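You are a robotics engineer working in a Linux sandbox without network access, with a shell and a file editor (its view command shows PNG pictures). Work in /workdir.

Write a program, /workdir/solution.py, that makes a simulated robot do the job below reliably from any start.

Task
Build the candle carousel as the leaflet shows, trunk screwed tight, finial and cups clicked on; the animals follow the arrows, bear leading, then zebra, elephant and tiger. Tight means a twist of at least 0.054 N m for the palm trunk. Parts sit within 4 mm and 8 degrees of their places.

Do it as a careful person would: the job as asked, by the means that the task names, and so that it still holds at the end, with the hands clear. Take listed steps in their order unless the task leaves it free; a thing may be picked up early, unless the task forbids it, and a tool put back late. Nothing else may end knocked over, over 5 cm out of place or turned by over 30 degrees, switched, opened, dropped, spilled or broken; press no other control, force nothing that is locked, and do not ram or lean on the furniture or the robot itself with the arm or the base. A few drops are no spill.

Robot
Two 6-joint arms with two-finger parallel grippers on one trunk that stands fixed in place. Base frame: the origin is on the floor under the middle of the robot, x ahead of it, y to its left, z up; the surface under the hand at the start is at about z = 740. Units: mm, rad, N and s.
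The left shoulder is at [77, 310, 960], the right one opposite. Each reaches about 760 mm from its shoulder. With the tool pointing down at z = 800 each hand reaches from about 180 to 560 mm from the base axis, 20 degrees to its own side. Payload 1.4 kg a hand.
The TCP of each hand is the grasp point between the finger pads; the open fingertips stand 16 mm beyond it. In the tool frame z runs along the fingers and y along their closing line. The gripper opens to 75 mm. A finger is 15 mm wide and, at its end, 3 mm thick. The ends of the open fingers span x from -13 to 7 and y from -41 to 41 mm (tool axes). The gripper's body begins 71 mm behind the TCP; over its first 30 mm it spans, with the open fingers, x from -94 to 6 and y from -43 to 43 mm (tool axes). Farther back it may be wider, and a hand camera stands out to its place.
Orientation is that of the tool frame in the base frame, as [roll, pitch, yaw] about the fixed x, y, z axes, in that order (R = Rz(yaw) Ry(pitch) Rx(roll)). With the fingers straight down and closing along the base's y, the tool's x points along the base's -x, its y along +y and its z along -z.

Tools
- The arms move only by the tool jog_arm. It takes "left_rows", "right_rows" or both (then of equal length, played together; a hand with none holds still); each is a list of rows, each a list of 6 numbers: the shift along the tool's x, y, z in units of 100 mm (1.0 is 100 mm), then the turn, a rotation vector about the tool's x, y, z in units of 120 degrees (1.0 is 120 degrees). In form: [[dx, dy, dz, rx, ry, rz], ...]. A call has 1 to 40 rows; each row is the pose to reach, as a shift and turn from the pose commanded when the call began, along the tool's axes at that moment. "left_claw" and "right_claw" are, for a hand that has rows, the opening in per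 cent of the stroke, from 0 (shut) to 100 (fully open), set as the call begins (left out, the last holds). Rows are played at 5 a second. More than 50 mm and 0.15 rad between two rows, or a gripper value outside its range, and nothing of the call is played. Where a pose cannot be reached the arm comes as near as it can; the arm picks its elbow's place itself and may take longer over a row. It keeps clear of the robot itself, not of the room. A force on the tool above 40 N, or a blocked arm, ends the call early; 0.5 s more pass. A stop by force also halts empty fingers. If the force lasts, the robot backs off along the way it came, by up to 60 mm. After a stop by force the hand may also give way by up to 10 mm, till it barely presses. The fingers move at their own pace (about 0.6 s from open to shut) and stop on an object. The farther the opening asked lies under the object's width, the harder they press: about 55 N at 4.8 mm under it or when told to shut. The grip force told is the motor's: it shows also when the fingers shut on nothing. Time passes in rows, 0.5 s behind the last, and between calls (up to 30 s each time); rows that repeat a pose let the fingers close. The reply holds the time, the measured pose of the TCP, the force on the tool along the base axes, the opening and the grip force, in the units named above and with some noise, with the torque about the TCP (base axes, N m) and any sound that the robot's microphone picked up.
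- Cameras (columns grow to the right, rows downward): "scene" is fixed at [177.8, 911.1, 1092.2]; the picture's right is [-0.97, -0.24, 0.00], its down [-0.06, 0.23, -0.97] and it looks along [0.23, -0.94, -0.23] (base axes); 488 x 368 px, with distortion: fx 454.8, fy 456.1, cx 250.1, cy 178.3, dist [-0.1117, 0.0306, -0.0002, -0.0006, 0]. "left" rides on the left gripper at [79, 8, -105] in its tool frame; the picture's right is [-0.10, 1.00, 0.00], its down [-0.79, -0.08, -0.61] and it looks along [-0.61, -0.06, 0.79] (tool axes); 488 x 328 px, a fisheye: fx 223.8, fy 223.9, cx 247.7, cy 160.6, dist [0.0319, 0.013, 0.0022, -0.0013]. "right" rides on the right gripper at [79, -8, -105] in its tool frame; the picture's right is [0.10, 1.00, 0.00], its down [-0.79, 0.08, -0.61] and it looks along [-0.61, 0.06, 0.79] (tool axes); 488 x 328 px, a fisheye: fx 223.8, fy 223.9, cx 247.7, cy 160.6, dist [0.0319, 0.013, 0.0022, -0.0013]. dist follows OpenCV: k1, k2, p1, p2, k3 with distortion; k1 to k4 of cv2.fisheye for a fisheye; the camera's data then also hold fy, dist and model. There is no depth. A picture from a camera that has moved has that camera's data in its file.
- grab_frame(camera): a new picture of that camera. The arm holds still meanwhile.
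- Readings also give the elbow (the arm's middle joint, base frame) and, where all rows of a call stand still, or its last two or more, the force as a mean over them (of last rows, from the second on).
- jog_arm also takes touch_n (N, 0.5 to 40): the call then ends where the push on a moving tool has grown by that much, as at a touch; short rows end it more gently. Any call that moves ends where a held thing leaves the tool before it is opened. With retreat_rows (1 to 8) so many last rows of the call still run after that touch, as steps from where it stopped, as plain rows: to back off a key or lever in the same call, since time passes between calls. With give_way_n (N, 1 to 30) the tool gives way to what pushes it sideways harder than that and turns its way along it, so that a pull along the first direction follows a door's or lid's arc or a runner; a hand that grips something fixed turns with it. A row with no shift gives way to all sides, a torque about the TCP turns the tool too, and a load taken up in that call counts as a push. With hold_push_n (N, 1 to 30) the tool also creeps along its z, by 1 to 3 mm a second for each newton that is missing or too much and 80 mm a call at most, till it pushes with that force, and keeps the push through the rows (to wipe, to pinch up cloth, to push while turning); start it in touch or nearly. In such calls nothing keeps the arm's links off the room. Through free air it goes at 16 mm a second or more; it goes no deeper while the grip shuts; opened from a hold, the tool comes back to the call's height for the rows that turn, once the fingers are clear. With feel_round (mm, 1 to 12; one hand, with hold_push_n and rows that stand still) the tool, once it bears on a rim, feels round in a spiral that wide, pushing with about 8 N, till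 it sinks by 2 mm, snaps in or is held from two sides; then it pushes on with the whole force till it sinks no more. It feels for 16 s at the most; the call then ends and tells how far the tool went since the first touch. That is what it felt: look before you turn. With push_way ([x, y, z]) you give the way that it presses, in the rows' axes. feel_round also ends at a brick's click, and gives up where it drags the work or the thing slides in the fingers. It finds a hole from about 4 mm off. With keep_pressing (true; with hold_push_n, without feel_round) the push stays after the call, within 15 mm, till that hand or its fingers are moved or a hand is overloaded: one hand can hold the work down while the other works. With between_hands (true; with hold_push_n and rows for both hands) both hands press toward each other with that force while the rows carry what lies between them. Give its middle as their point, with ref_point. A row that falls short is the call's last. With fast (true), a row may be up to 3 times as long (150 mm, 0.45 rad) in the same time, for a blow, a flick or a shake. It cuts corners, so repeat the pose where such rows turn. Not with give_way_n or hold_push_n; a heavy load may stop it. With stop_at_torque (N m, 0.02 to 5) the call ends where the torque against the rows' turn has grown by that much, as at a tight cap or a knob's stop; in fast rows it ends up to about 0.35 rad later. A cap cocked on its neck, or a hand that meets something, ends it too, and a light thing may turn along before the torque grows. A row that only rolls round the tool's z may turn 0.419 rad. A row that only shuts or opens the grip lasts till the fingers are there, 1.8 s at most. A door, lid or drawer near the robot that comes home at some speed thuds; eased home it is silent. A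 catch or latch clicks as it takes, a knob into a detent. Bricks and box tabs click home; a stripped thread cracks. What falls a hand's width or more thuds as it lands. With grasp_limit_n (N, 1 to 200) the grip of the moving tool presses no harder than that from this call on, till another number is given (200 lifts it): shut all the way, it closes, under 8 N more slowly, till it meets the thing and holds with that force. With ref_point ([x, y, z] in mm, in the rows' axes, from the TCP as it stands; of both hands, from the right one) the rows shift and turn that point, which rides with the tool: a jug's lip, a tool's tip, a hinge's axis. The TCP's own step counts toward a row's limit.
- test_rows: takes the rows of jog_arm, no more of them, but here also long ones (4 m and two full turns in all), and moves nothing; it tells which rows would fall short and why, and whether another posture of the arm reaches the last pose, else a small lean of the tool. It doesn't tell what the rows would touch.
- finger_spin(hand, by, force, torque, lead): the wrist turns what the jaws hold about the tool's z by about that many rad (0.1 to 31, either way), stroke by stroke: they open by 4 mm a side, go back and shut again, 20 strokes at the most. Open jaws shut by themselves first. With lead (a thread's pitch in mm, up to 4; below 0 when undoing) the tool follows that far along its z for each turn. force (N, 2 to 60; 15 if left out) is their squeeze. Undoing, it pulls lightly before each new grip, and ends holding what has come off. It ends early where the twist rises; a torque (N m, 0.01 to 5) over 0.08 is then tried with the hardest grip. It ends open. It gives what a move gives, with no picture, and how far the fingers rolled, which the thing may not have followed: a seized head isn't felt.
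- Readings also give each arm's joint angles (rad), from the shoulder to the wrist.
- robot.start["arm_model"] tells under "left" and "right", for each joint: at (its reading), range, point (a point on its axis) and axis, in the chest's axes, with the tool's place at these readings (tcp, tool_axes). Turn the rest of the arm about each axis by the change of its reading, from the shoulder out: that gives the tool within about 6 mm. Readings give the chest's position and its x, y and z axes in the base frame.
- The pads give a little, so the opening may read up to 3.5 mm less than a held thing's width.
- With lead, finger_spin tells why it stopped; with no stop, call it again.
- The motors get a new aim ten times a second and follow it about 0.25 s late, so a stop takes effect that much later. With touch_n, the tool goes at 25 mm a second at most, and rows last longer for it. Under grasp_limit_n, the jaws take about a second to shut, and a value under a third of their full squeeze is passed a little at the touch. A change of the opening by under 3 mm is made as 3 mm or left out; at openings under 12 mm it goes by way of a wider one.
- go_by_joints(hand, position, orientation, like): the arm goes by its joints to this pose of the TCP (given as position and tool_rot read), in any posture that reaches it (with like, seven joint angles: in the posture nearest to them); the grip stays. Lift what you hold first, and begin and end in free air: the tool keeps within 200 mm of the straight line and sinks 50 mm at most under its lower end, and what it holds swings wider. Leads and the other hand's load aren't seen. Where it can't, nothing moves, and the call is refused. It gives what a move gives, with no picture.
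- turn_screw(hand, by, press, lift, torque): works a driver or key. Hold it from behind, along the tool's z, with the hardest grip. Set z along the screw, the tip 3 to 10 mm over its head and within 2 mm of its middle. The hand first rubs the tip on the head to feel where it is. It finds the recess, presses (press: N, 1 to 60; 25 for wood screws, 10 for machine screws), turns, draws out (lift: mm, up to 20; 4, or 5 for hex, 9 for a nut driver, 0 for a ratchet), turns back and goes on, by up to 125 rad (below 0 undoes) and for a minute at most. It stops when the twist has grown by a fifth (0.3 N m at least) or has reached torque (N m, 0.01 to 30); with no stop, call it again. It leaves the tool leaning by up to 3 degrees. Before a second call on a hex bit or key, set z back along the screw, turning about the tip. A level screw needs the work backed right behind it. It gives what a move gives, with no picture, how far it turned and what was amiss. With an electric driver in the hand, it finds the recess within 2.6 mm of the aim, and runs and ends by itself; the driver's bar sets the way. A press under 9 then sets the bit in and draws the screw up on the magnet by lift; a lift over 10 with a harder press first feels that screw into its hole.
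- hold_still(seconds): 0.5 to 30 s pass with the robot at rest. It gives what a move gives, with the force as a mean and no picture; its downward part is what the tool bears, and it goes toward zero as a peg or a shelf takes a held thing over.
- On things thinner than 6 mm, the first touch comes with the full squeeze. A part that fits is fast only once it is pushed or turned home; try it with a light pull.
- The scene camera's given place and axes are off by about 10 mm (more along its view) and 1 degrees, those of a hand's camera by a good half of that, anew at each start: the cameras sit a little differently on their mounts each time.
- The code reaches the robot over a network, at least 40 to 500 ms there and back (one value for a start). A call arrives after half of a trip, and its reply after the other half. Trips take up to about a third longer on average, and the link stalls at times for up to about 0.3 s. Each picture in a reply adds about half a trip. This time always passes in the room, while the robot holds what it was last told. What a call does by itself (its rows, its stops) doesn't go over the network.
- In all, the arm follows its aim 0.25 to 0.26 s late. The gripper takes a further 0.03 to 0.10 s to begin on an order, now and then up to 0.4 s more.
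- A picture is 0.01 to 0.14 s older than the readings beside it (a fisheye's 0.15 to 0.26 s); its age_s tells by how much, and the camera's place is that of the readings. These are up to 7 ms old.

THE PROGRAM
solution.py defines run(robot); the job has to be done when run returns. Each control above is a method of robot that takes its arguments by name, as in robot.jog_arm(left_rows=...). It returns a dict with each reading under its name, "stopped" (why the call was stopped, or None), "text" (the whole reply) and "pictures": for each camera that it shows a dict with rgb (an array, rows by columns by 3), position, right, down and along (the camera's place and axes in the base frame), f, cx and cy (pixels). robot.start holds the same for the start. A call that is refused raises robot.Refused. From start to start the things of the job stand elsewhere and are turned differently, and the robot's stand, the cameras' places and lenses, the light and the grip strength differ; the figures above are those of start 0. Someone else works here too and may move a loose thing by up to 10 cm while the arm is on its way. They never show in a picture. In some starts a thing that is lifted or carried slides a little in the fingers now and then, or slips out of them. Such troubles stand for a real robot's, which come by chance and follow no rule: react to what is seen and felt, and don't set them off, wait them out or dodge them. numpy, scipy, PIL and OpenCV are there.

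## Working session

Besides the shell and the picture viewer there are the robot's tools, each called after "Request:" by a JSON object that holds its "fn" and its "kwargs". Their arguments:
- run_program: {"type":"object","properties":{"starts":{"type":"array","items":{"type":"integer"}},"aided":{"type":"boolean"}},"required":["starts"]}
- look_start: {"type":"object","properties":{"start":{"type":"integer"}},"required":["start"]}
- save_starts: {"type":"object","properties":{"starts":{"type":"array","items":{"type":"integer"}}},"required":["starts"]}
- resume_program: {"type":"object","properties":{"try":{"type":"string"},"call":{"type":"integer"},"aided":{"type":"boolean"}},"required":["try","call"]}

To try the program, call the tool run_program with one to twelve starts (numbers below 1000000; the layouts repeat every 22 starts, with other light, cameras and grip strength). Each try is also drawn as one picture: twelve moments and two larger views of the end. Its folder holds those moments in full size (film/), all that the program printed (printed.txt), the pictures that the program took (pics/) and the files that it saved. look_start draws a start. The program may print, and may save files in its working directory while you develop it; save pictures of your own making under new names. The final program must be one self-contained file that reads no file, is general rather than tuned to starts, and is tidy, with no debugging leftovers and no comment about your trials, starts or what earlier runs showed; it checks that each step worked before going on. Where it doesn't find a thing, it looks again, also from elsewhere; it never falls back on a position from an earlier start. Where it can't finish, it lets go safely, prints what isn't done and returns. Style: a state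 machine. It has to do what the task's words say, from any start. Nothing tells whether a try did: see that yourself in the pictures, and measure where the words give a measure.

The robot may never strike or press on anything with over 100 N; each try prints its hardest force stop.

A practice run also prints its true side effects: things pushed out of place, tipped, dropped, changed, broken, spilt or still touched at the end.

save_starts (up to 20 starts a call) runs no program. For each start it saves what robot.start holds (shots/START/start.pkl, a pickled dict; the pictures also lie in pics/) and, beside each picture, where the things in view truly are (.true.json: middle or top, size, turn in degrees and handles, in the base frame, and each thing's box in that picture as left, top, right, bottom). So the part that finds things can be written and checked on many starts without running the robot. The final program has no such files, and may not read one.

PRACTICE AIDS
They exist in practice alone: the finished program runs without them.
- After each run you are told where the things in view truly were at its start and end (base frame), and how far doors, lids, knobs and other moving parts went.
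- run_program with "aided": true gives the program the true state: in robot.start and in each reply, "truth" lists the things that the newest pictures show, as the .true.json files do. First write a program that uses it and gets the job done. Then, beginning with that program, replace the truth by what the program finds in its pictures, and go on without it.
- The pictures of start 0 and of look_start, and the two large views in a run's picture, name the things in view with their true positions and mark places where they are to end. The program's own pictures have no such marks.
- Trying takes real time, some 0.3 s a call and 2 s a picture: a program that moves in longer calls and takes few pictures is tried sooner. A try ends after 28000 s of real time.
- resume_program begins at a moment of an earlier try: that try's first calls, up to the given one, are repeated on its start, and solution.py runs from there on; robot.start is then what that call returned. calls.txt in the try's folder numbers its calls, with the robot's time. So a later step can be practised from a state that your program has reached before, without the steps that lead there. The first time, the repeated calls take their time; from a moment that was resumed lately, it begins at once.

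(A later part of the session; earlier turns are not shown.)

```bash
cd /workdir; cat src/k_hand.py
```

```text
# ------------------------------------------------------ picking and placing

PECKS = np.array([[0, 0, 0], [0, 0, 0]] + [radius * heading(2.4 * k) for k, radius in enumerate(np.linspace(1.0, 2.5, 6))])
FRESH_GRIP = np.diag([0.8, 0.4, 0.8, 0.01, 0.03, 0.01]) ** 2   # doubts about a held part, in the tool's axes
STEADY_GRIP = np.diag([0.5, 0.3, 0.5, 0.01, 0.02, 0.01]) ** 2
SLID_GRIP = np.diag([3.0, 0.4, 3.0, 0.02, 0.2, 0.02]) ** 2
SEAT_LEANS = (0.0, -0.04, 0.04)   # by which a part may be off the upright as it is put in or set down, rad
DROP_LEANS = (*SEAT_LEANS, -0.1, 0.1, -0.2, 0.2)
SEEKING_PUSH = 5.0                  # N; for a part that has caught on the edge of its seat
ARMS_APART = 2.5 ** 2 * np.eye(3)   # the doubt about one hand's pictures in the other's frame


def is_empty(arm, held):
    """Whether the fingers stand too close to have a part between them."""
    return arm.width < GRIPS[held.name][1] - 6


class Hand:
    """The moves of one arm with the parts."""

    def __init__(self, arm, room):
        self.arm, self.room = arm, room

    def partner(self):
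        return Hand(self.room.arms[self.arm is self.room.arms[0]], self.room)

    def look(self):
        shot = self.arm.look()
        for finial in self.room.named("finial"):
            if finial.fast:
                shot.covered |= blade_mask(shot, finial.seat.host)
        return shot

    def travel(self, joints, width):
        """Goes by a free way; where the robot does not go on, comes back by it."""
        arm = self.arm
        start, path = arm.true_joints, Route(self.room, arm, joints, width).path()
        try:
            arm.follow(path, learn=len(path) < 12)
        except FellShort:
            done = norm((path - arm.true_joints) * Route.LEVERS).argmin()
            arm.follow(np.vstack([path[:done][::-1], start]), learn=False)
            raise

    def go(self, position, axes, opening=None):
        """Goes to a pose, with the fingers no wider on the way than they need be."""
        arm = self.arm
        goal, reached = arm.solve(position, axes)
        if not reached:
            raise OutOfReach(f"the {arm.side} hand cannot reach {np.round(position)}")
        if opening is not None and opening < arm.width - 3:
            arm.grip(opening)
        try:
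            self.travel(goal, max(arm.width, opening or 0))
        except FellShort:
            self.travel(goal, max(arm.width, opening or 0))
        if opening is not None and opening > arm.width + 3:
            arm.grip(opening)

    def park(self):
        if norm(self.arm.tcp - PARK[self.arm.side]) > 30:
            self.go(PARK[self.arm.side], PARK_AXES)
            self.arm.anchor()

    def side_views(self, position, axes, opening=None):
        """Yields pictures from both sides of a pose, as far as there is room."""
        arm = self.arm
        across = unit(axes[:, 1] * [1, 1, 0])
        across = across if across @ (arm.tcp - position) > 0 else -across
        inward = unit((SHOULDER[arm.side] - position) * [1, 1, 0])
        steps = [[side, up, pull] for side in (45, 30) for up in (30, 55, 10) for pull in (0, 35)]
        for way in (across, -across):
            places = arm.within_reach(position + steps @ np.array([way, UP, inward]), axes[None], EASY_REACH)
            joints, usable = arm.solve(places, axes[None])
            usable &= self.room.clear(arm, joints, opening or arm.width, arm.held, margin=8)
            with suppress(OutOfReach):
                if usable.any():
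                    self.go(places[usable.argmax()], axes, opening)
                    yield self.look()

    def views(self, position, axes, opening=None):
        """Pictures from both sides of a pose, and then from the pose itself or, if that is far out, from just before it."""
        arm, shots = self.arm, list(self.side_views(position, axes, opening))
        places = arm.within_reach(position, axes, np.array([EASY_REACH, 10, 7, 4]))
        free = self.room.clear(arm, arm.solve(places, axes[None])[0], opening or arm.width, arm.held, margin=4)
        self.go(places[free.argmax() if free.any() else -1], axes, opening)
        return shots + [self.look()]

    def views_of(self, target, count, rating):
        """Pictures of a point from farther off and from several sides."""
        shots = []
        for position, axes in self.room.viewpoints(self.arm, target, count, rating):
            with suppress(OutOfReach):
                self.go(position, axes, WIDE_OPEN)
                shots.append(self.look())
        return shots

    def overview(self, target, count, thing=None):
        """Pictures of a point from above, and so that little hides a thing there."""
        def rating(cameras):
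            hidden = self.room.hidden_share(cameras, thing, target, self.room.others(thing)) if thing else 0
            return np.abs(norm(cameras - target) - 220) / 50 + 8 * np.maximum(0.7 - unit(cameras - target)[:, 2], 0) + 8 * hidden

        return self.views_of(target, count, rating)

    def watch(self, worker, host=None):
        """Pictures from the side of what the other hand holds, and of the thing that is to take it."""
        room, load = self.room, worker.load()
        target = (load.position + load.middle()) / 2

        def rating(cameras):
            sights = unit(cameras - target)
            hidden = room.hidden_share(cameras, load, target, room.things)
            hidden += room.hidden_share(cameras, host, target, room.others(host)) if host else 0
            askew = 1 - np.abs(sights @ worker.tool[:, 1])
            return norm(cameras - target) / 60 + 10 * (sights[:, 2] - 0.3) ** 2 + 4 * askew + 7 * hidden

        shots = self.views_of(target, 2 if host else 1, rating)
        self.park()
        for shot in shots:
            trace("watched from", norm(shot.place - target), unit(shot.place - target) @ worker.tool, "elev", np.degrees(np.arcsin(unit(shot.place - target)[2])))
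            shot.covered |= hand_mask(shot, worker, 3, [np.sign((shot.place - worker.tcp) @ worker.tool[:, 1])])
            shot.doubt = ARMS_APART
        return shots

    def pose_for(self, held, thing, slack, lifts, spins=SPINS, leans=(0.0,), like=None):
        """The handiest pose in which the hand has a part, held so, at a place; if need be, much like some axes."""
        costs, places, tools = Holds.single(held, spins, leans).options(self.room, self.arm, thing, slack, lifts)
        if not np.isfinite(costs.min()):
            raise Trouble(f"no room for the {self.arm.side} hand at the {thing.name}")
        best = np.unravel_index((costs + (0 if like is None else 10 * norm(norm(tools - like)))).argmin(), costs.shape)
        return places[best], tools[best]

    def over(self, position, axes, least, width):
        """The lowest place over a pose, but at least so high, where the hand has ample room; else the roomiest."""
        arm, more = self.arm, np.arange(0, 41, 8.0)
        places = arm.within_reach(position + np.outer(least + more, UP), axes[None])
        joints, reached = arm.solve(places, axes[None])
        gaps = self.room.gaps(arm, joints, width)[0].min(1)
        return places[np.where(np.logical_and.accumulate(reached & (gaps > 1)), gaps.clip(0, 11) - more / 20, -9).argmax()]

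    def rise(self, least):
        self.arm.glide(self.over(self.arm.tcp, self.arm.goal[1], least, self.arm.width), pace=9)

    def look_in_hand(self, shot, prior, watched=()):
        """Finds how the held part sits in the fingers, from the hand's own picture and those of the other hand."""
        held, to_room = self.arm.held, np.kron(np.eye(2), shot.tool)
        due, gripped = (pose.moved(shot.tcp + shot.tool @ pose.position, shot.tool @ pose.axes) for pose in (held, held.gripped))
        loose = linalg.block_diag(shot.doubt, 0.03 ** 2 * np.outer(due.axes[:, 2], due.axes[:, 2]) * (held.name in FOLDS))
        sight = np.r_[unit(due.middle() - shot.place) @ shot.tool, 0, 0, 0]
        guesses = [(due, SLID_GRIP if watched else prior), (gripped, SLID_GRIP), (due, 3 * SLID_GRIP)]
        guesses += [(due, SLID_GRIP + 9 ** 2 * np.outer(sight, sight))] * bool(watched)
        seen = best_fit([(pose, to_room @ spread @ to_room.T + loose) for pose, spread in guesses], [shot, *watched],
                        self.room.things, shot.tcp + 6 * shot.tool[:, 2])
        trace("in hand", self.arm.width, (seen.position - due.position) @ shot.tool, np.degrees(turn_between(due.axes, seen.axes)) @ shot.tool, seen.match, "views", len(watched), "total", (seen.position - gripped.position) @ shot.tool, np.degrees(turn_between(gripped.axes, seen.axes)) @ shot.tool[:, 1])
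        if seen.match > GOOD_MATCH:
            held.take(seen.moved((seen.position - shot.tcp) @ shot.tool, shot.tool.T @ seen.axes))

    def close_on(self, held, opening):
        """Shuts the fingers, and makes sure that they have met the part."""
        self.arm.grip(0)
        if is_empty(self.arm, held) or self.arm.width > held.width + 3:
            width = self.arm.width
            self.arm.grip(opening)
            raise Trouble(f"the fingers shut to {width:.0f} mm on the {held.name}")

    def grasp(self, part, held, slack, lifts, spins=SPINS):
        """Looks at a part from near by and grips it; notes in held how it then sits, and gives its pose as seen."""
        arm, opening = self.arm, held.width + slack
        position, axes = self.pose_for(held, part, slack, lifts, spins)
        shots = self.overview(part.middle(), 2, part) if part.sought and not part.seat else []
        shots += self.views(self.over(position, axes, lifts[-1], opening), axes, opening)
        seen = relocate(self.room, part, shots)
        if not part.seat and fit(seen, shots[-1:], doubt(1.0), self.room.others(part)).match < 0.7 * seen.match:
            raise Lost(part)
        position, axes = self.pose_for(held, part, slack, lifts, spins, like=axes)
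        position = position + seen.position - part.position
        if norm(turn_between(axes, arm.goal[1])) > 0.1 or norm((position - arm.tcp)[:2]) > 6:
            self.go(self.over(position, axes, lifts[-1], opening), axes)
        arm.glide(arm.within_reach(position + lifts[-1] * UP, axes), axes)
        arm.glide(position, pace=9)
        arm.settle(0.8)
        tcp, tool = arm.tcp, arm.tool
        self.close_on(held, opening)
        trace("gripped", part.name, tcp - position, arm.width, arm.tcp - tcp, yp(tool))
        planned = axes.T @ part.axes
        held.position = held.position + ((seen.position - tcp) @ tool - held.position) * [1, 0, 1]
        held.axes = rot_y(turn_between(planned, tool.T @ part.axes)[1]) @ planned
        held.gripped = held.moved()
        return seen

    def pick(self, part, held):
        arm = self.arm
        self.grasp(part, held, PICK_SLACK, LIFTS)
        arm.held = held
        self.room.things.remove(part)
        self.rise(LIFTS[-1])
        self.look_in_hand(self.look(), FRESH_GRIP)

    def release(self):
        """Lets go of the held part, and gives it at its place in the room."""
        arm = self.arm
        arm.relax()
        part, opening, arm.held = arm.load(), arm.held.width + DROP_SLACK, None
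        self.room.things.append(part)
        arm.grip(opening)
        return part

    def set_down(self, rest):
        """Sets the held part on the table, and gives it there."""
        arm = self.arm
        position, axes = self.pose_for(arm.held, rest, DROP_SLACK, LIFTS, leans=DROP_LEANS)
        self.go(arm.within_reach(position + LIFTS[-1] * UP, axes), axes)
        self.look_in_hand(self.look(), STEADY_GRIP, self.partner().watch(arm))
        with suppress(Trouble):
            position, axes = self.pose_for(arm.held, rest, DROP_SLACK, LIFTS, leans=DROP_LEANS, like=axes)
        if norm(turn_between(axes, arm.goal[1])) > 0.25:
            self.go(arm.within_reach(position + LIFTS[-1] * UP, axes), axes)
        load = arm.held.moved(position + axes @ arm.held.position, axes @ arm.held.axes)
        position = position + (rest.bounds()[0][2] - load.bounds()[0][2]) * UP
        arm.glide(arm.within_reach(position + 10 * UP, axes), axes)
        arm.glide(arm.within_reach(position - 0.5 * UP, axes), pace=4)
        part = self.release()
        righted = turn(np.cross(part.axes[:, 2], rest.axes[:, 2])) @ part.axes
        part.take(rest.moved(np.r_[part.position[:2], rest.position[2]], righted))
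        self.rise(LIFTS[-1])
        return part

    def let_go(self):
        """Lowers whatever is still held as far as there is room, and opens."""
        arm = self.arm
        if arm.held:
            with suppress(Trouble):
                self.lower(TABLE, arm.held)
            self.release()
            self.rise(LIFTS[-1])

    def measure_over(self, host, position, axes):
        """Holds the part over the thing that is to take it, finds how it sits, and gives that thing as seen."""
        shots = self.views(position, axes)
        watched = self.partner().watch(self.arm, host)
        seen = relocate(self.room, host, shots + watched)
        for shot in watched:
            align(self.room, shot, host, seen)
        shots[-1].doubt = seen.covariance[:3, :3]
        self.look_in_hand(shots[-1], STEADY_GRIP, watched)
        return seen

    def insert(self, seat):
        """Brings the held part over its seat, tries it there till it goes in, and lowers it as far as the hand has room."""
        arm, need = self.arm, min(seat.depth - seat.slide, 8)
        spins = rot_z(QUARTERS) if seat.name == "turntable" else SPINS
        for offset in PECKS:
            position, planned = self.pose_for(arm.held, seat.thing(), DROP_SLACK, seat.lifts, spins, SEAT_LEANS)
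            host = self.measure_over(seat.host, position + seat.lifts[-1] * UP, planned)
            axes = self.pose_for(arm.held, seat.thing(host), DROP_SLACK, seat.lifts, spins, SEAT_LEANS, planned)[1]
            if norm(turn_between(planned, axes)) > 0.12:
                continue
            rim = host.point(seat.position + seat.depth * UP) + offset
            touch = rim - axes @ arm.held.position
            skid = arm.skid(touch, axes, rim)
            if self.peck(touch - 0.9 * skid / max(norm(skid) / 1.2, 1), axes, need):
                return self.lower(touch[2] - seat.depth)
        raise Trouble(f"the {seat.name} does not go in")

    def peck(self, touch, axes, need):
        """Goes down past the place where the held part first touches; tells whether it went in, and backs off if not."""
        arm, inside = self.arm, touch[2] - need / 2 - 0.5
        arm.glide(arm.within_reach(touch + 9 * UP, axes), axes)
        arm.glide(touch + 3 * UP, pace=6)
        arm.settle(0.6)
        before = arm.tcp - touch  # DBG
        arm.glide(touch - (need + 1) * UP, pace=4, learn=False)
        trace("peck", arm.held.name, yp(axes), arm.skid(touch, axes, touch), before, "to", arm.tcp - touch, arm.force, "IN" if arm.tcp[2] < inside else "MISS")
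        if arm.tcp[2] > inside:
            arm.nudge(SEEKING_PUSH)
            trace("press", arm.held.name, "to", arm.tcp - touch, arm.force, "IN2" if arm.tcp[2] < inside else "MISS2")
        if arm.tcp[2] > inside:
            arm.glide(arm.within_reach(touch + 14 * UP, axes), pace=6, learn=False)
            return False
        return True

    def lower(self, height, load=None):
        """Goes straight down toward a height, as far as the hand and some load have room."""
        arm = self.arm
        start = np.r_[arm.tcp[:2], arm.goal[0][2]]
        if start[2] > height + 1:
            places = np.linspace(start, np.r_[start[:2], height], int((start[2] - height) / 5) + 2)[1:]
            path, free = arm.solve(places, arm.goal[1][None])
            free = np.logical_and.accumulate(free & self.room.clear(arm, path, arm.held.width + DROP_SLACK, load))
            if free.any():
                arm.follow(path[free], learn=False)
            trace("lowered to", arm.tcp[2] - height, arm.force)

    def swivel(self, centre, angle, push=0.0):
        """Turns the hand about an upright axis."""
        position, axes = self.arm.goal
        swings = rot_z(np.linspace(0, angle, int(abs(angle) / 0.11) + 2))
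        self.arm.follow(self.arm.solve(centre + swings @ (position - centre), swings @ axes)[0], push, learn=False)

    def leave(self, part, opening):
        """Opens and rises from a seated part."""
        arm = self.arm
        if arm.width < opening - 3:
            arm.relax()
            arm.grip(opening)
        self.rise(max(part.seat.lifts[-1] - max(arm.tcp[2] - part.position[2] - GRIPS[part.name][0][0], 0), 12))

    def views_here(self):
        return [self.look(), *self.side_views(*self.arm.goal)]
```

```bash
cd /workdir; cat src/m_main.py; cat src/j_stock.py
```

```text
# ------------------------------------------------------------ the state machine

CLICK_PUSHES = {"finial": (22.0, 28.0, 32.0), "cup": (27.0, 34.0, 34.0)}   # N
RUNNING_PUSH = 7.0    # N; keeps the turntable still while the trunk's thread runs
TIGHT_PUSH = 24.0     # N; under it the turntable turns along only at a twist of some 0.09 N m
PATIENCE = 12         # attempts at one step

# The left hand's poses for the survey (x, y, z, and yaw, pitch and roll in degrees); the right hand mirrors them.
TOUR = np.array([(290, 330, 960, 0, -12, 0), (420, 330, 950, 0, 0, 0), (550, 320, 950, 0, 22, 0), (520, 200, 960, -20, 30, 25),
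                 (400, 230, 950, -80, 5, 0), (300, 130, 950, -30, -5, 0), (430, 110, 960, -25, 8, -20), (550, 100, 960, -20, 42, 0),
                 (420, 170, 950, 30, 18, 15), (370, 170, 960, 70, 5, -10), (330, 270, 1000, 0, 30, -25),
                 (300, 20, 1000, -35, 25, 20), (400, 0, 980, -60, 35, 0), (470, 260, 1090, 0, 35, 0)], float)
TABLE_LOW, TABLE_HIGH = np.array([140.0, -600]), np.array([800.0, 300])
SEARCH_SPOTS = np.array([(x, y, TABLE) for y in (-390, -220, -20, 150) for x in (290, 450, 620)])


class Builder:
    """Each state is a method that gives the next state; any trouble leads to recover."""

    def __init__(self, robot):
        self.link = Link(robot)
        self.room = Room(self.link.arms)
        self.hands = {arm.side: Hand(arm, self.room) for arm in self.link.arms}
        self.hand = self.hands["right"]   # the one at work
        self.part = self.held = self.target = self.trouble = None
        self.last_seen, self.unchecked, self.shunned, self.attempts = None, None, [], 0

    def run(self):
        state = self.survey
        while state:
            try:
                state = state()
            except Trouble as trouble:
                print(f"{state.__name__}: {trouble}")
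                self.trouble, self.attempts = trouble, self.attempts + 1
                state = self.recover if self.attempts < PATIENCE else self.finish

    def put_to_work(self, side):
        self.hand = self.hands[side]
        self.hand.partner().park()
        return self.hand

    def look_at(self, point, count, thing=None):
        return self.put_to_work("left" if point[1] > 0 else "right").overview(point, count, thing)

    def step_done(self):
        self.held, self.shunned, self.attempts = None, [], 0
        for arm in self.room.arms:
            arm.caution = 0.0
        return self.choose

    def chart(self, place=None, span=170):
        """Pictures the table about a place, or all of it."""
        if place is None:
            shots = [shot for spot in SEARCH_SPOTS for shot in self.look_at(spot, 2 + self.attempts % 2)]
            return Chart(shots, TABLE_LOW, TABLE_HIGH)
        spot = np.r_[place[:2], TABLE + 10]
        return Chart(self.look_at(spot, 4), spot[:2] - span, spot[:2] + span)

    def survey(self):
        """Pictures the table with both hands, calibrates the arms by these pictures and finds the things."""
        room, shots = self.room, []
        calibrations = [arm.calibration for arm in room.arms]
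        for arm in room.arms:
            arm.measure_mount(self.link.robot.start)
            arm.anchor()
            arm.swing(PARK[arm.side], PARK_AXES)
        for arm, mirror in zip(room.arms, (-1, 1)):
            for pose in TOUR * [1, mirror, 1, mirror, 1, mirror]:
                arm.swing(pose[:3], tool_axes(*np.radians(pose[3:])))
                shots.append(arm.look())
            arm.swing(PARK[arm.side], PARK_AXES)
        calibrate(shots, calibrations)
        for calibration in calibrations:
            calibration.table_hue = table_hue([shot for shot in shots if shot.side == calibration.side])
        room.things = []
        take_stock(room, Chart(shots, TABLE_LOW, TABLE_HIGH), BIG_THINGS, rise=3)
        if not (room.named("base") and room.named("rack")):
            raise Trouble("the base or the rack is not in sight")
        level_by(room.things, shots, calibrations)
        take_stock(room, Chart(shots, TABLE_LOW, TABLE_HIGH), SMALL_THINGS)
        refit_all(room.things, shots, 2.5)
        level_by(room.things, shots, calibrations)
        room.clutter = Clutter(shots, room.things)
        for arm in room.arms:
            arm.locate()
            arm.anchor()
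        return self.step_done()

    def choose(self):
        """Takes up the first of the leaflet's steps that is not done."""
        room, base = self.room, self.room.named("base")[0]
        if self.attempts >= PATIENCE:
            return self.finish
        for name, count in STEPS.items():
            seated = [part for part in room.named(name) if part.seat]
            loose = [part for part in room.named(name) if not part.seat]
            self.part = next((part for part in seated if name in PROUD and not part.fast), None)
            if self.part:
                return self.screw if name == "trunk" else self.click
            if len(seated) < count:
                if name == "cup" and len(seated) >= 2 and range_of(base.position) > FAR_RANGE and norm(plan_tow(room, base)[1]):
                    return self.tow
                if len(seated) + len(loose) < count and (self.last_seen is not None or not loose):
                    return self.search
                self.part = min(loose, key=lambda part: norm(part.position - base.position))
                return self.plan
        return self.inspect

    def plan(self):
        """Settles the next move; as the carousel grows, parts that it would hem in are brought forward."""
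        room, seats = self.room, free_seats(self.room, self.part.name)
        if self.part.name == "bear" and len(seats) > 1:
            price_pockets(room, seats)
        early = self.part.name in ("turntable", "trunk") and self.attempts < PATIENCE / 2 and stranded(room)
        self.part, arm, self.held, self.target = (plan_fetch(room, early, self.shunned) if early
                                                  else plan_transfer(room, self.part, seats, self.shunned))
        self.put_to_work(arm.side)
        return self.pick

    def pick(self):
        self.hand.pick(self.part, self.held)
        return self.insert if isinstance(self.target, Seat) else self.set_down

    def set_down(self):
        self.room.fetched.append(self.hand.set_down(self.target))
        self.held, self.attempts = None, self.attempts + 1
        return self.choose

    def insert(self):
        clicks = self.link.clicks
        self.hand.insert(self.target)
        self.part = self.hand.release()
        self.seat_part(self.target)
        self.part.fast = self.link.clicks > clicks and self.part.name in CLICK_PUSHES
        return self.verify

    def seat_part(self, seat):
        part = self.part
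        if part.name == "turntable":
            seat.yaw = part.yaw() - seat.host.yaw()
        part.seat, part.shape = seat, SEATED_SHAPES.get(part.name, part.shape)
        part.take(seat.thing())

    def verify(self):
        """Lets go of a seated part and, unless it was heard to click home, sees that it sits well."""
        part = self.part
        self.hand.leave(part, self.held.width + DROP_SLACK)
        sits = (part.fast and part.name in CLICK_PUSHES) or sight_on_seat(self.room, part, part.seat, self.hand.views_here())[1]
        return self.step_done() if sits else self.look_again

    def look_again(self):
        """Looks from more sides at a part that may not sit well; if it is seen amiss or elsewhere, it counts as loose."""
        room, part = self.room, self.part
        seen, sits = sight_on_seat(room, part, part.seat, self.look_at(part.middle(), 4, part))
        for place in (part.position, None):
            seen = seen or next(iter(self.chart(place, 220).find([part.name], room.others(part))), None)
        if seen is None:
            print(f"the {part.name} is hard to make out on its seat, but it lies nowhere else")
        if sits or seen is None:
            return self.step_done()
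        part.seat, part.fast, part.sought, part.shape = None, False, True, SHAPES[part.name]
        part.take(seen)
        raise Trouble(f"the {part.name} does not sit well")

    def click(self):
        """Grips a seated cup or finial anew and pushes it down till it is heard to click."""
        pushes = CLICK_PUSHES[self.part.name]
        arm, self.held = plan_grip(self.room, self.part, pushes[-1], self.shunned)
        self.put_to_work(arm.side).grasp(self.part, self.held, DROP_SLACK, (0, 14))
        clicks = self.link.clicks
        for push in pushes:
            arm.follow(np.tile(arm.true_joints, (5, 1)), push)
            trace("pushed", push, arm.tcp - arm.goal[0], arm.force, self.link.clicks - clicks)
            if self.link.clicks > clicks:
                self.part.fast = True
                return self.verify
        raise Trouble(f"the {self.part.name} does not click")

    def screw(self):
        """Runs the trunk down, stroke by stroke, then turns on under a hard push till the turntable goes along."""
        arm, self.held, axes, angle = plan_strokes(self.room, self.part, TIGHT_PUSH)
        hand, opening = self.put_to_work(arm.side), self.held.width + PICK_SLACK
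        centre = hand.grasp(self.part, self.held, PICK_SLACK, LIFTS, (self.part.axes.T @ axes @ self.held.axes)[None]).position
        push = RUNNING_PUSH
        for _ in range(int(14 * np.pi / angle)):
            follow_turntable(self.room, [arm.look()])
            hand.swivel(centre, -angle, push)
            arm.grip(opening)
            hand.swivel(centre, angle)
            went_along = follow_turntable(self.room, [arm.look()]) < -angle / 2
            if went_along and push == TIGHT_PUSH:
                self.part.fast = True
                return self.verify
            push = TIGHT_PUSH if went_along else push
            arm.settle(1.0, 1)
            hand.close_on(self.held, opening)
        raise Trouble("the trunk does not get tight")

    def tow(self):
        """Draws the carousel nearer by a clicked cup, so that the far studs come within reach."""
        room, base = self.room, self.room.named("base")[0]
        self.attempts += 1
        self.part, shift = plan_tow(room, base)
        arm, self.held = plan_grip(room, self.part, 0.0, self.shunned)
        hand = self.put_to_work(arm.side)
        hand.grasp(self.part, self.held, DROP_SLACK, (0, 14))
        start, path = arm.tcp, arm.line(arm.tcp + shift, arm.goal[1], 6)
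        free = np.logical_and.accumulate(room.clear(arm, path, arm.width + DROP_SLACK, skip=room.carousel()))
        if not free.any():
            raise Trouble("no room to draw the carousel nearer")
        arm.follow(path[free], learn=False)
        arm.relax()
        trace("towed", shift, arm.tcp - start, free.mean())
        room.correct(base, towed(base, self.part, (arm.tcp - start) * [1, 1, 0]))
        hand.leave(self.part, self.held.width + DROP_SLACK)
        relocate(room, base, hand.views_here())
        self.held = None
        return self.choose

    def search(self):
        """Looks for what is missing: around the place where it was last seen, else all over the table."""
        room, place, self.last_seen = self.room, self.last_seen, None
        count = len(room.things)
        take_stock(room, self.chart(place), BIG_THINGS + SMALL_THINGS)
        self.attempts += 3 * (place is None and len(room.things) == count)
        return self.choose

    def find_carousel(self):
        self.picture_carousel()
        return self.choose

    def picture_carousel(self):
        """Finds the base anew, and how far the turntable has turned; gives the pictures."""
        room, base = self.room, self.room.named("base")[0]
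        shots = self.look_at(base.point([0, 0, 40]), 5)
        loose = [thing for thing in room.things if thing not in room.carousel()]
        seen = sight(room, base, shots) or next(iter(Chart(shots, base.position[:2] - 230, base.position[:2] + 230).find(["base"], loose)), None)
        if seen is None:
            raise Lost(base)
        room.correct(base, seen.moved(axes=rot_z(base.yaw() + wrap(seen.yaw() - base.yaw(), np.pi / 2))))
        for turntable in room.named("turntable"):
            if turntable.seat:
                follow_turntable(room, shots)
                guesses = [(turntable.moved(axes=rot_z(angle) @ turntable.axes), doubt(1, 0.1, 0.6)) for angle in (0, -0.3, 0.3, -0.6, 0.6)]
                room.correct(turntable, best_fit(guesses, shots, room.others(turntable)))
        return shots

    def recover(self):
        """Frees the hand after a trouble, and takes note of what has gone astray."""
        room, arm, lost = self.room, self.hand.arm, getattr(self.trouble, "thing", None)
        if room.clutter is None:
            return self.survey
        self.link.call("hold_still", seconds=0.5)
        if self.held and not lost:
            self.shunned.append((arm.side, self.held))
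        if arm.held and is_empty(arm, arm.held):
            print(f"the {arm.held.name} has slipped out of the fingers")
            part, arm.held = arm.load(), None
            if isinstance(self.target, Seat) and norm((part.position - self.target.thing().position)[:2]) < 8:
                self.part = part
                room.things.append(part)
                self.seat_part(self.target)
                return self.verify
            self.last_seen = part.middle()
        self.free_hand()
        self.held = None
        if lost in room.carousel():
            return self.find_carousel
        if lost in room.things:
            room.things.remove(lost)
            self.last_seen = lost.middle()
        return self.choose

    def free_hand(self):
        """Sets a held part down where that is easiest, as it hangs if need be, or opens the fingers."""
        room, arm = self.room, self.hand.arm
        if arm.held:
            self.hand.partner().park()
            rests = rests_for(room, self.part) + [self.part]
            askew = rests_for(room, self.part, [arm.load().axes])
            costs = [Holds.single(arm.held, leans=DROP_LEANS).options(room, arm, rest, DROP_SLACK, LIFTS)[0].min()
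                     + norm(rest.position - arm.tcp) / 100 + 5 * (rest.axes[2, 2] < 0.9) + 30 * (rest in askew) for rest in rests + askew]
            self.hand.set_down((rests + askew)[np.argmin(costs + np.random.default_rng().uniform(0, self.attempts, len(costs)))])
        elif self.held and arm.width < self.held.width + 3:
            arm.relax()
            arm.grip(self.held.width + DROP_SLACK)

    def inspect(self):
        """Looks the finished carousel over for parts that have come out of their seats."""
        if self.unchecked is None:
            shots = self.picture_carousel()
            self.unchecked = [part for part in self.room.carousel() if part.name in (*ANIMALS, "candle")
                              and not sight_on_seat(self.room, part, part.seat, shots)[1]]
        if not self.unchecked:
            return self.finish
        self.part = self.unchecked.pop()
        return self.look_again

    def finish(self):
        """Takes the hands clear, and tells what is left undone."""
        steps = (self.free_hand, self.free_hand, self.hand.let_go, self.hand.partner().park, self.hand.park)
        for step in steps if self.room.clutter else ():
            try:
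                step()
            except Trouble as trouble:
                print(f"finish: {trouble}")
        done = Counter(part.name for part in self.room.things if part.seat and (part.fast or part.name not in PROUD))
        undone = Counter(STEPS) - done
        print("not done: " + ", ".join(undone.elements()) if undone else "the carousel is built")


def run(robot):
    Builder(robot).run()

# ------------------------------------------------- keeping track of things

BIG_THINGS = (["base", "rack"], ["turntable"], ["fan", "crown"])
SMALL_THINGS = (["trunk"] + ["candle"] * 4, [*ANIMALS, "collar", "finial"] + ["cup"] * 4)
HOST_DOUBT = {"base": doubt(2, 0.03, 0.6), "turntable": doubt(1.5, 0.08, 0.6), "trunk": doubt(1.5, 0, 0.6, 0.006)}
PROUD = {"trunk": 4.0, "finial": 1.0, "cup": 2.0}   # the parts that get fastened, and how high they stand until then


class Lost(Trouble):
    """A thing is not where it was thought to be."""

    def __init__(self, thing):
        super().__init__(f"the {thing.name} is not where it was")
        self.thing = thing


def blade_mask(shot, fan):
    """The pixels of a picture that the blades of the seated fan cover, however it has turned."""
    pine = (paint_numbers(shot) == PAINT_NUMBER["pine"]).astype(np.uint8) & silhouette(shot, [fan])
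    return cv2.dilate(cv2.morphologyEx(pine, cv2.MORPH_OPEN, disc(1)), disc(3)) > 0


@cache
def base_with_cups(places):
    return Shape(*SHAPES["base"].solids, *(Solid(SHAPES["cup"].solids[0].outline, at=place) for place in places))


def as_built(room, thing):
    """A thing's shape and all that could hide it; clicked cups count as part of the base, as they show how it is turned."""
    cups = [cup for cup in room.things if cup.name == "cup" and cup.fast and thing.name == "base"]
    shape = base_with_cups(tuple(tuple(cup.seat.position) for cup in cups)) if cups else thing.shape
    return shape, [other for other in room.others(thing) if other not in cups]


def sight(room, thing, shots):
    """Where some pictures show a thing that should be near its known place, or None.

    A loose part has to match clearly, unless a search has already found nothing better.
    """
    shape, others = as_built(room, thing)
    if thing in room.carousel():
        due = Thing(thing.name, thing.position + UP * (not thing.fast) * PROUD.get(thing.name, 0), thing.axes, shape)
        prior = HOST_DOUBT.get(thing.name, doubt(1.5, 0, 0.7))
        guesses = [(due, prior)] + [(due, 9 * prior)] * (thing.name in TOPS)
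    else:
        spin = 0.0 if is_round(thing.name, thing.axes) else 0.05
        guesses = [(thing, doubt(2.5, spin, 0.6, 0.03 * (thing.axes[2, 2] < 0.999))), (thing, doubt(4, 3 * spin, 2, 0.15))]
        if thing.name in ANIMALS:
            guesses += [(thing.moved(thing.point([shift, 0, 0]), thing.axes @ rot_z(np.pi)), guesses[0][1]) for shift in (0, 5)]
        if thing.name in FOLDS:
            guesses += [(thing.moved(axes=thing.axes @ rot_z(way * 2 / FOLDS[thing.name])), doubt(2.5, 0.1, 0.6)) for way in (-1, 1)]
    seen = best_fit(guesses, shots, others)
    seen = seen if thing.seat else or_leaning(seen, shots, others)
    trace("sight", thing.name, seen.position, "moved", seen.position - thing.position, np.degrees(turn_between(thing.axes, seen.axes)), seen.match, seen.evidence)
    return seen if seen.match > (GOOD_MATCH if thing.sought or thing in room.carousel() else CLEAR_MATCH) else None


def relocate(room, thing, shots):
    """Takes note of where some pictures show a thing, and gives that pose.

    Where a small part of the carousel seems to have moved, the base has to bear that out.
    """
    seen = sight(room, thing, shots)
    if thing.seat and thing.name not in TOPS and (seen is None or norm((seen.position - thing.position)[:2]) > 3):
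        relocate(room, room.named("base")[0], shots)
        seen = sight(room, thing, shots)
        seen = seen if seen and norm((seen.position - thing.position)[:2]) < 5 else None
    if seen is None:
        raise Lost(thing)
    room.correct(thing, seen)
    return seen


def align(room, shot, thing, seen):
    """Shifts a picture's camera so that the picture shows a thing where other pictures do."""
    before, shot.doubt = shot.doubt, np.zeros((3, 3))
    shown = fit(seen, [shot], doubt(3.0), as_built(room, thing)[1])
    trace("aligned", shot.side, seen.position - shown.position, shown.match, shown.evidence)
    if shown.match > GOOD_MATCH:
        shot.place = shot.place + seen.position - shown.position
    shot.doubt = 0.3 * shown.covariance[:3, :3] if shown.match > GOOD_MATCH else before


def sight_on_seat(room, part, seat, shots):
    """The pose in which some pictures show a part on or over a seat, or None, and whether it sits well there."""
    due = seat.thing(relocate(room, seat.host, shots))
    proud = (not part.fast) * PROUD.get(part.name, 0)
    spin = 0.0 if is_round(part.name, due.axes) else 0.1
    if part.name in ("crown", "fan"):
        fits = [fit(pose, shots, doubt(0.7, spin / 2, 1.0), room.others(part)) for pose in spun(due, 0.2)]
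        due.axes = rot_z(max(fits, key=lambda seen: seen.match).yaw())
    guesses = [(due.moved(due.position + proud * UP), doubt(0.7, spin / 2, 1.0, 0.008))]
    guesses += [(due.moved(due.position + height * UP), doubt(2.5, spin, 4, 0.1)) for height in np.arange(3, seat.depth + 4, 9)]
    seen = best_fit(guesses, shots, room.others(part))
    offset, twist = seen.position - due.position, turn_between(due.axes, seen.axes) * [1, 1, part.name in ANIMALS]
    trace("on seat", part.name, offset, np.degrees(twist), seen.match, "evidence", seen.evidence)
    if seen.match < GOOD_MATCH or (part.name == "candle" and overlap(seen, shots) < 0.1):
        return None, False
    return seen, norm(offset[:2]) < 3 and offset[2] < 3.4 + proud and norm(twist) < 0.11


def follow_turntable(room, shots):
    """Takes note of how far the turntable has turned, going by its animals' paints, and gives that angle."""
    turntable, angles = room.named("turntable")[0], np.radians(np.arange(-180, 180, 2))
    scores = np.zeros(len(angles))
    for animal in room.carousel():
        if animal.name in ANIMALS[1:]:
            body = animal.point([[x, 0, z] for x in (-12, -6, 0, 6, 11) for z in (23, 28)]) - turntable.position
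            scores += votes(shots, turntable.position + body @ rot_z(angles).mT)[PAINTS_OF[animal.name][0]].mean(1)
    angle = angles[ndimage.gaussian_filter1d(scores, 4, mode="wrap").argmax()] if scores.max() > 0.2 else 0.0
    room.correct(turntable, turntable.moved(axes=rot_z(angle) @ turntable.axes))
    trace("turntable turned", np.degrees(angle), scores.max())
    return angle


def take_stock(room, chart, groups, rise=0.5):
    """Adds the missing things that a chart shows, and follows those that it shows to have moved."""
    def is_gone(thing):
        shots = nearest_shots(chart.shots, thing.middle(), 4)
        return chart.covers(thing.middle()) and len(shots) > 1 and sight(room, thing, shots) is None

    for group in groups:
        gone = [thing for thing in room.things if thing.name in group and thing not in room.carousel() and is_gone(thing)]
        known = [thing for thing in room.things if thing not in gone]
        wanted = list((Counter(group) - Counter(thing.name for thing in known)).elements())
        for seen in chart.find(wanted, known, rise) if wanted else ():
            trace("found", seen.name, seen.position, seen.axes[:, 2], seen.match, seen.score)
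            seen.sought = room.clutter is not None
            room.things.append(seen)
            if len(room.named(seen.name)) > group.count(seen.name):
                room.things.remove(next(thing for thing in room.named(seen.name) if thing in gone))
```

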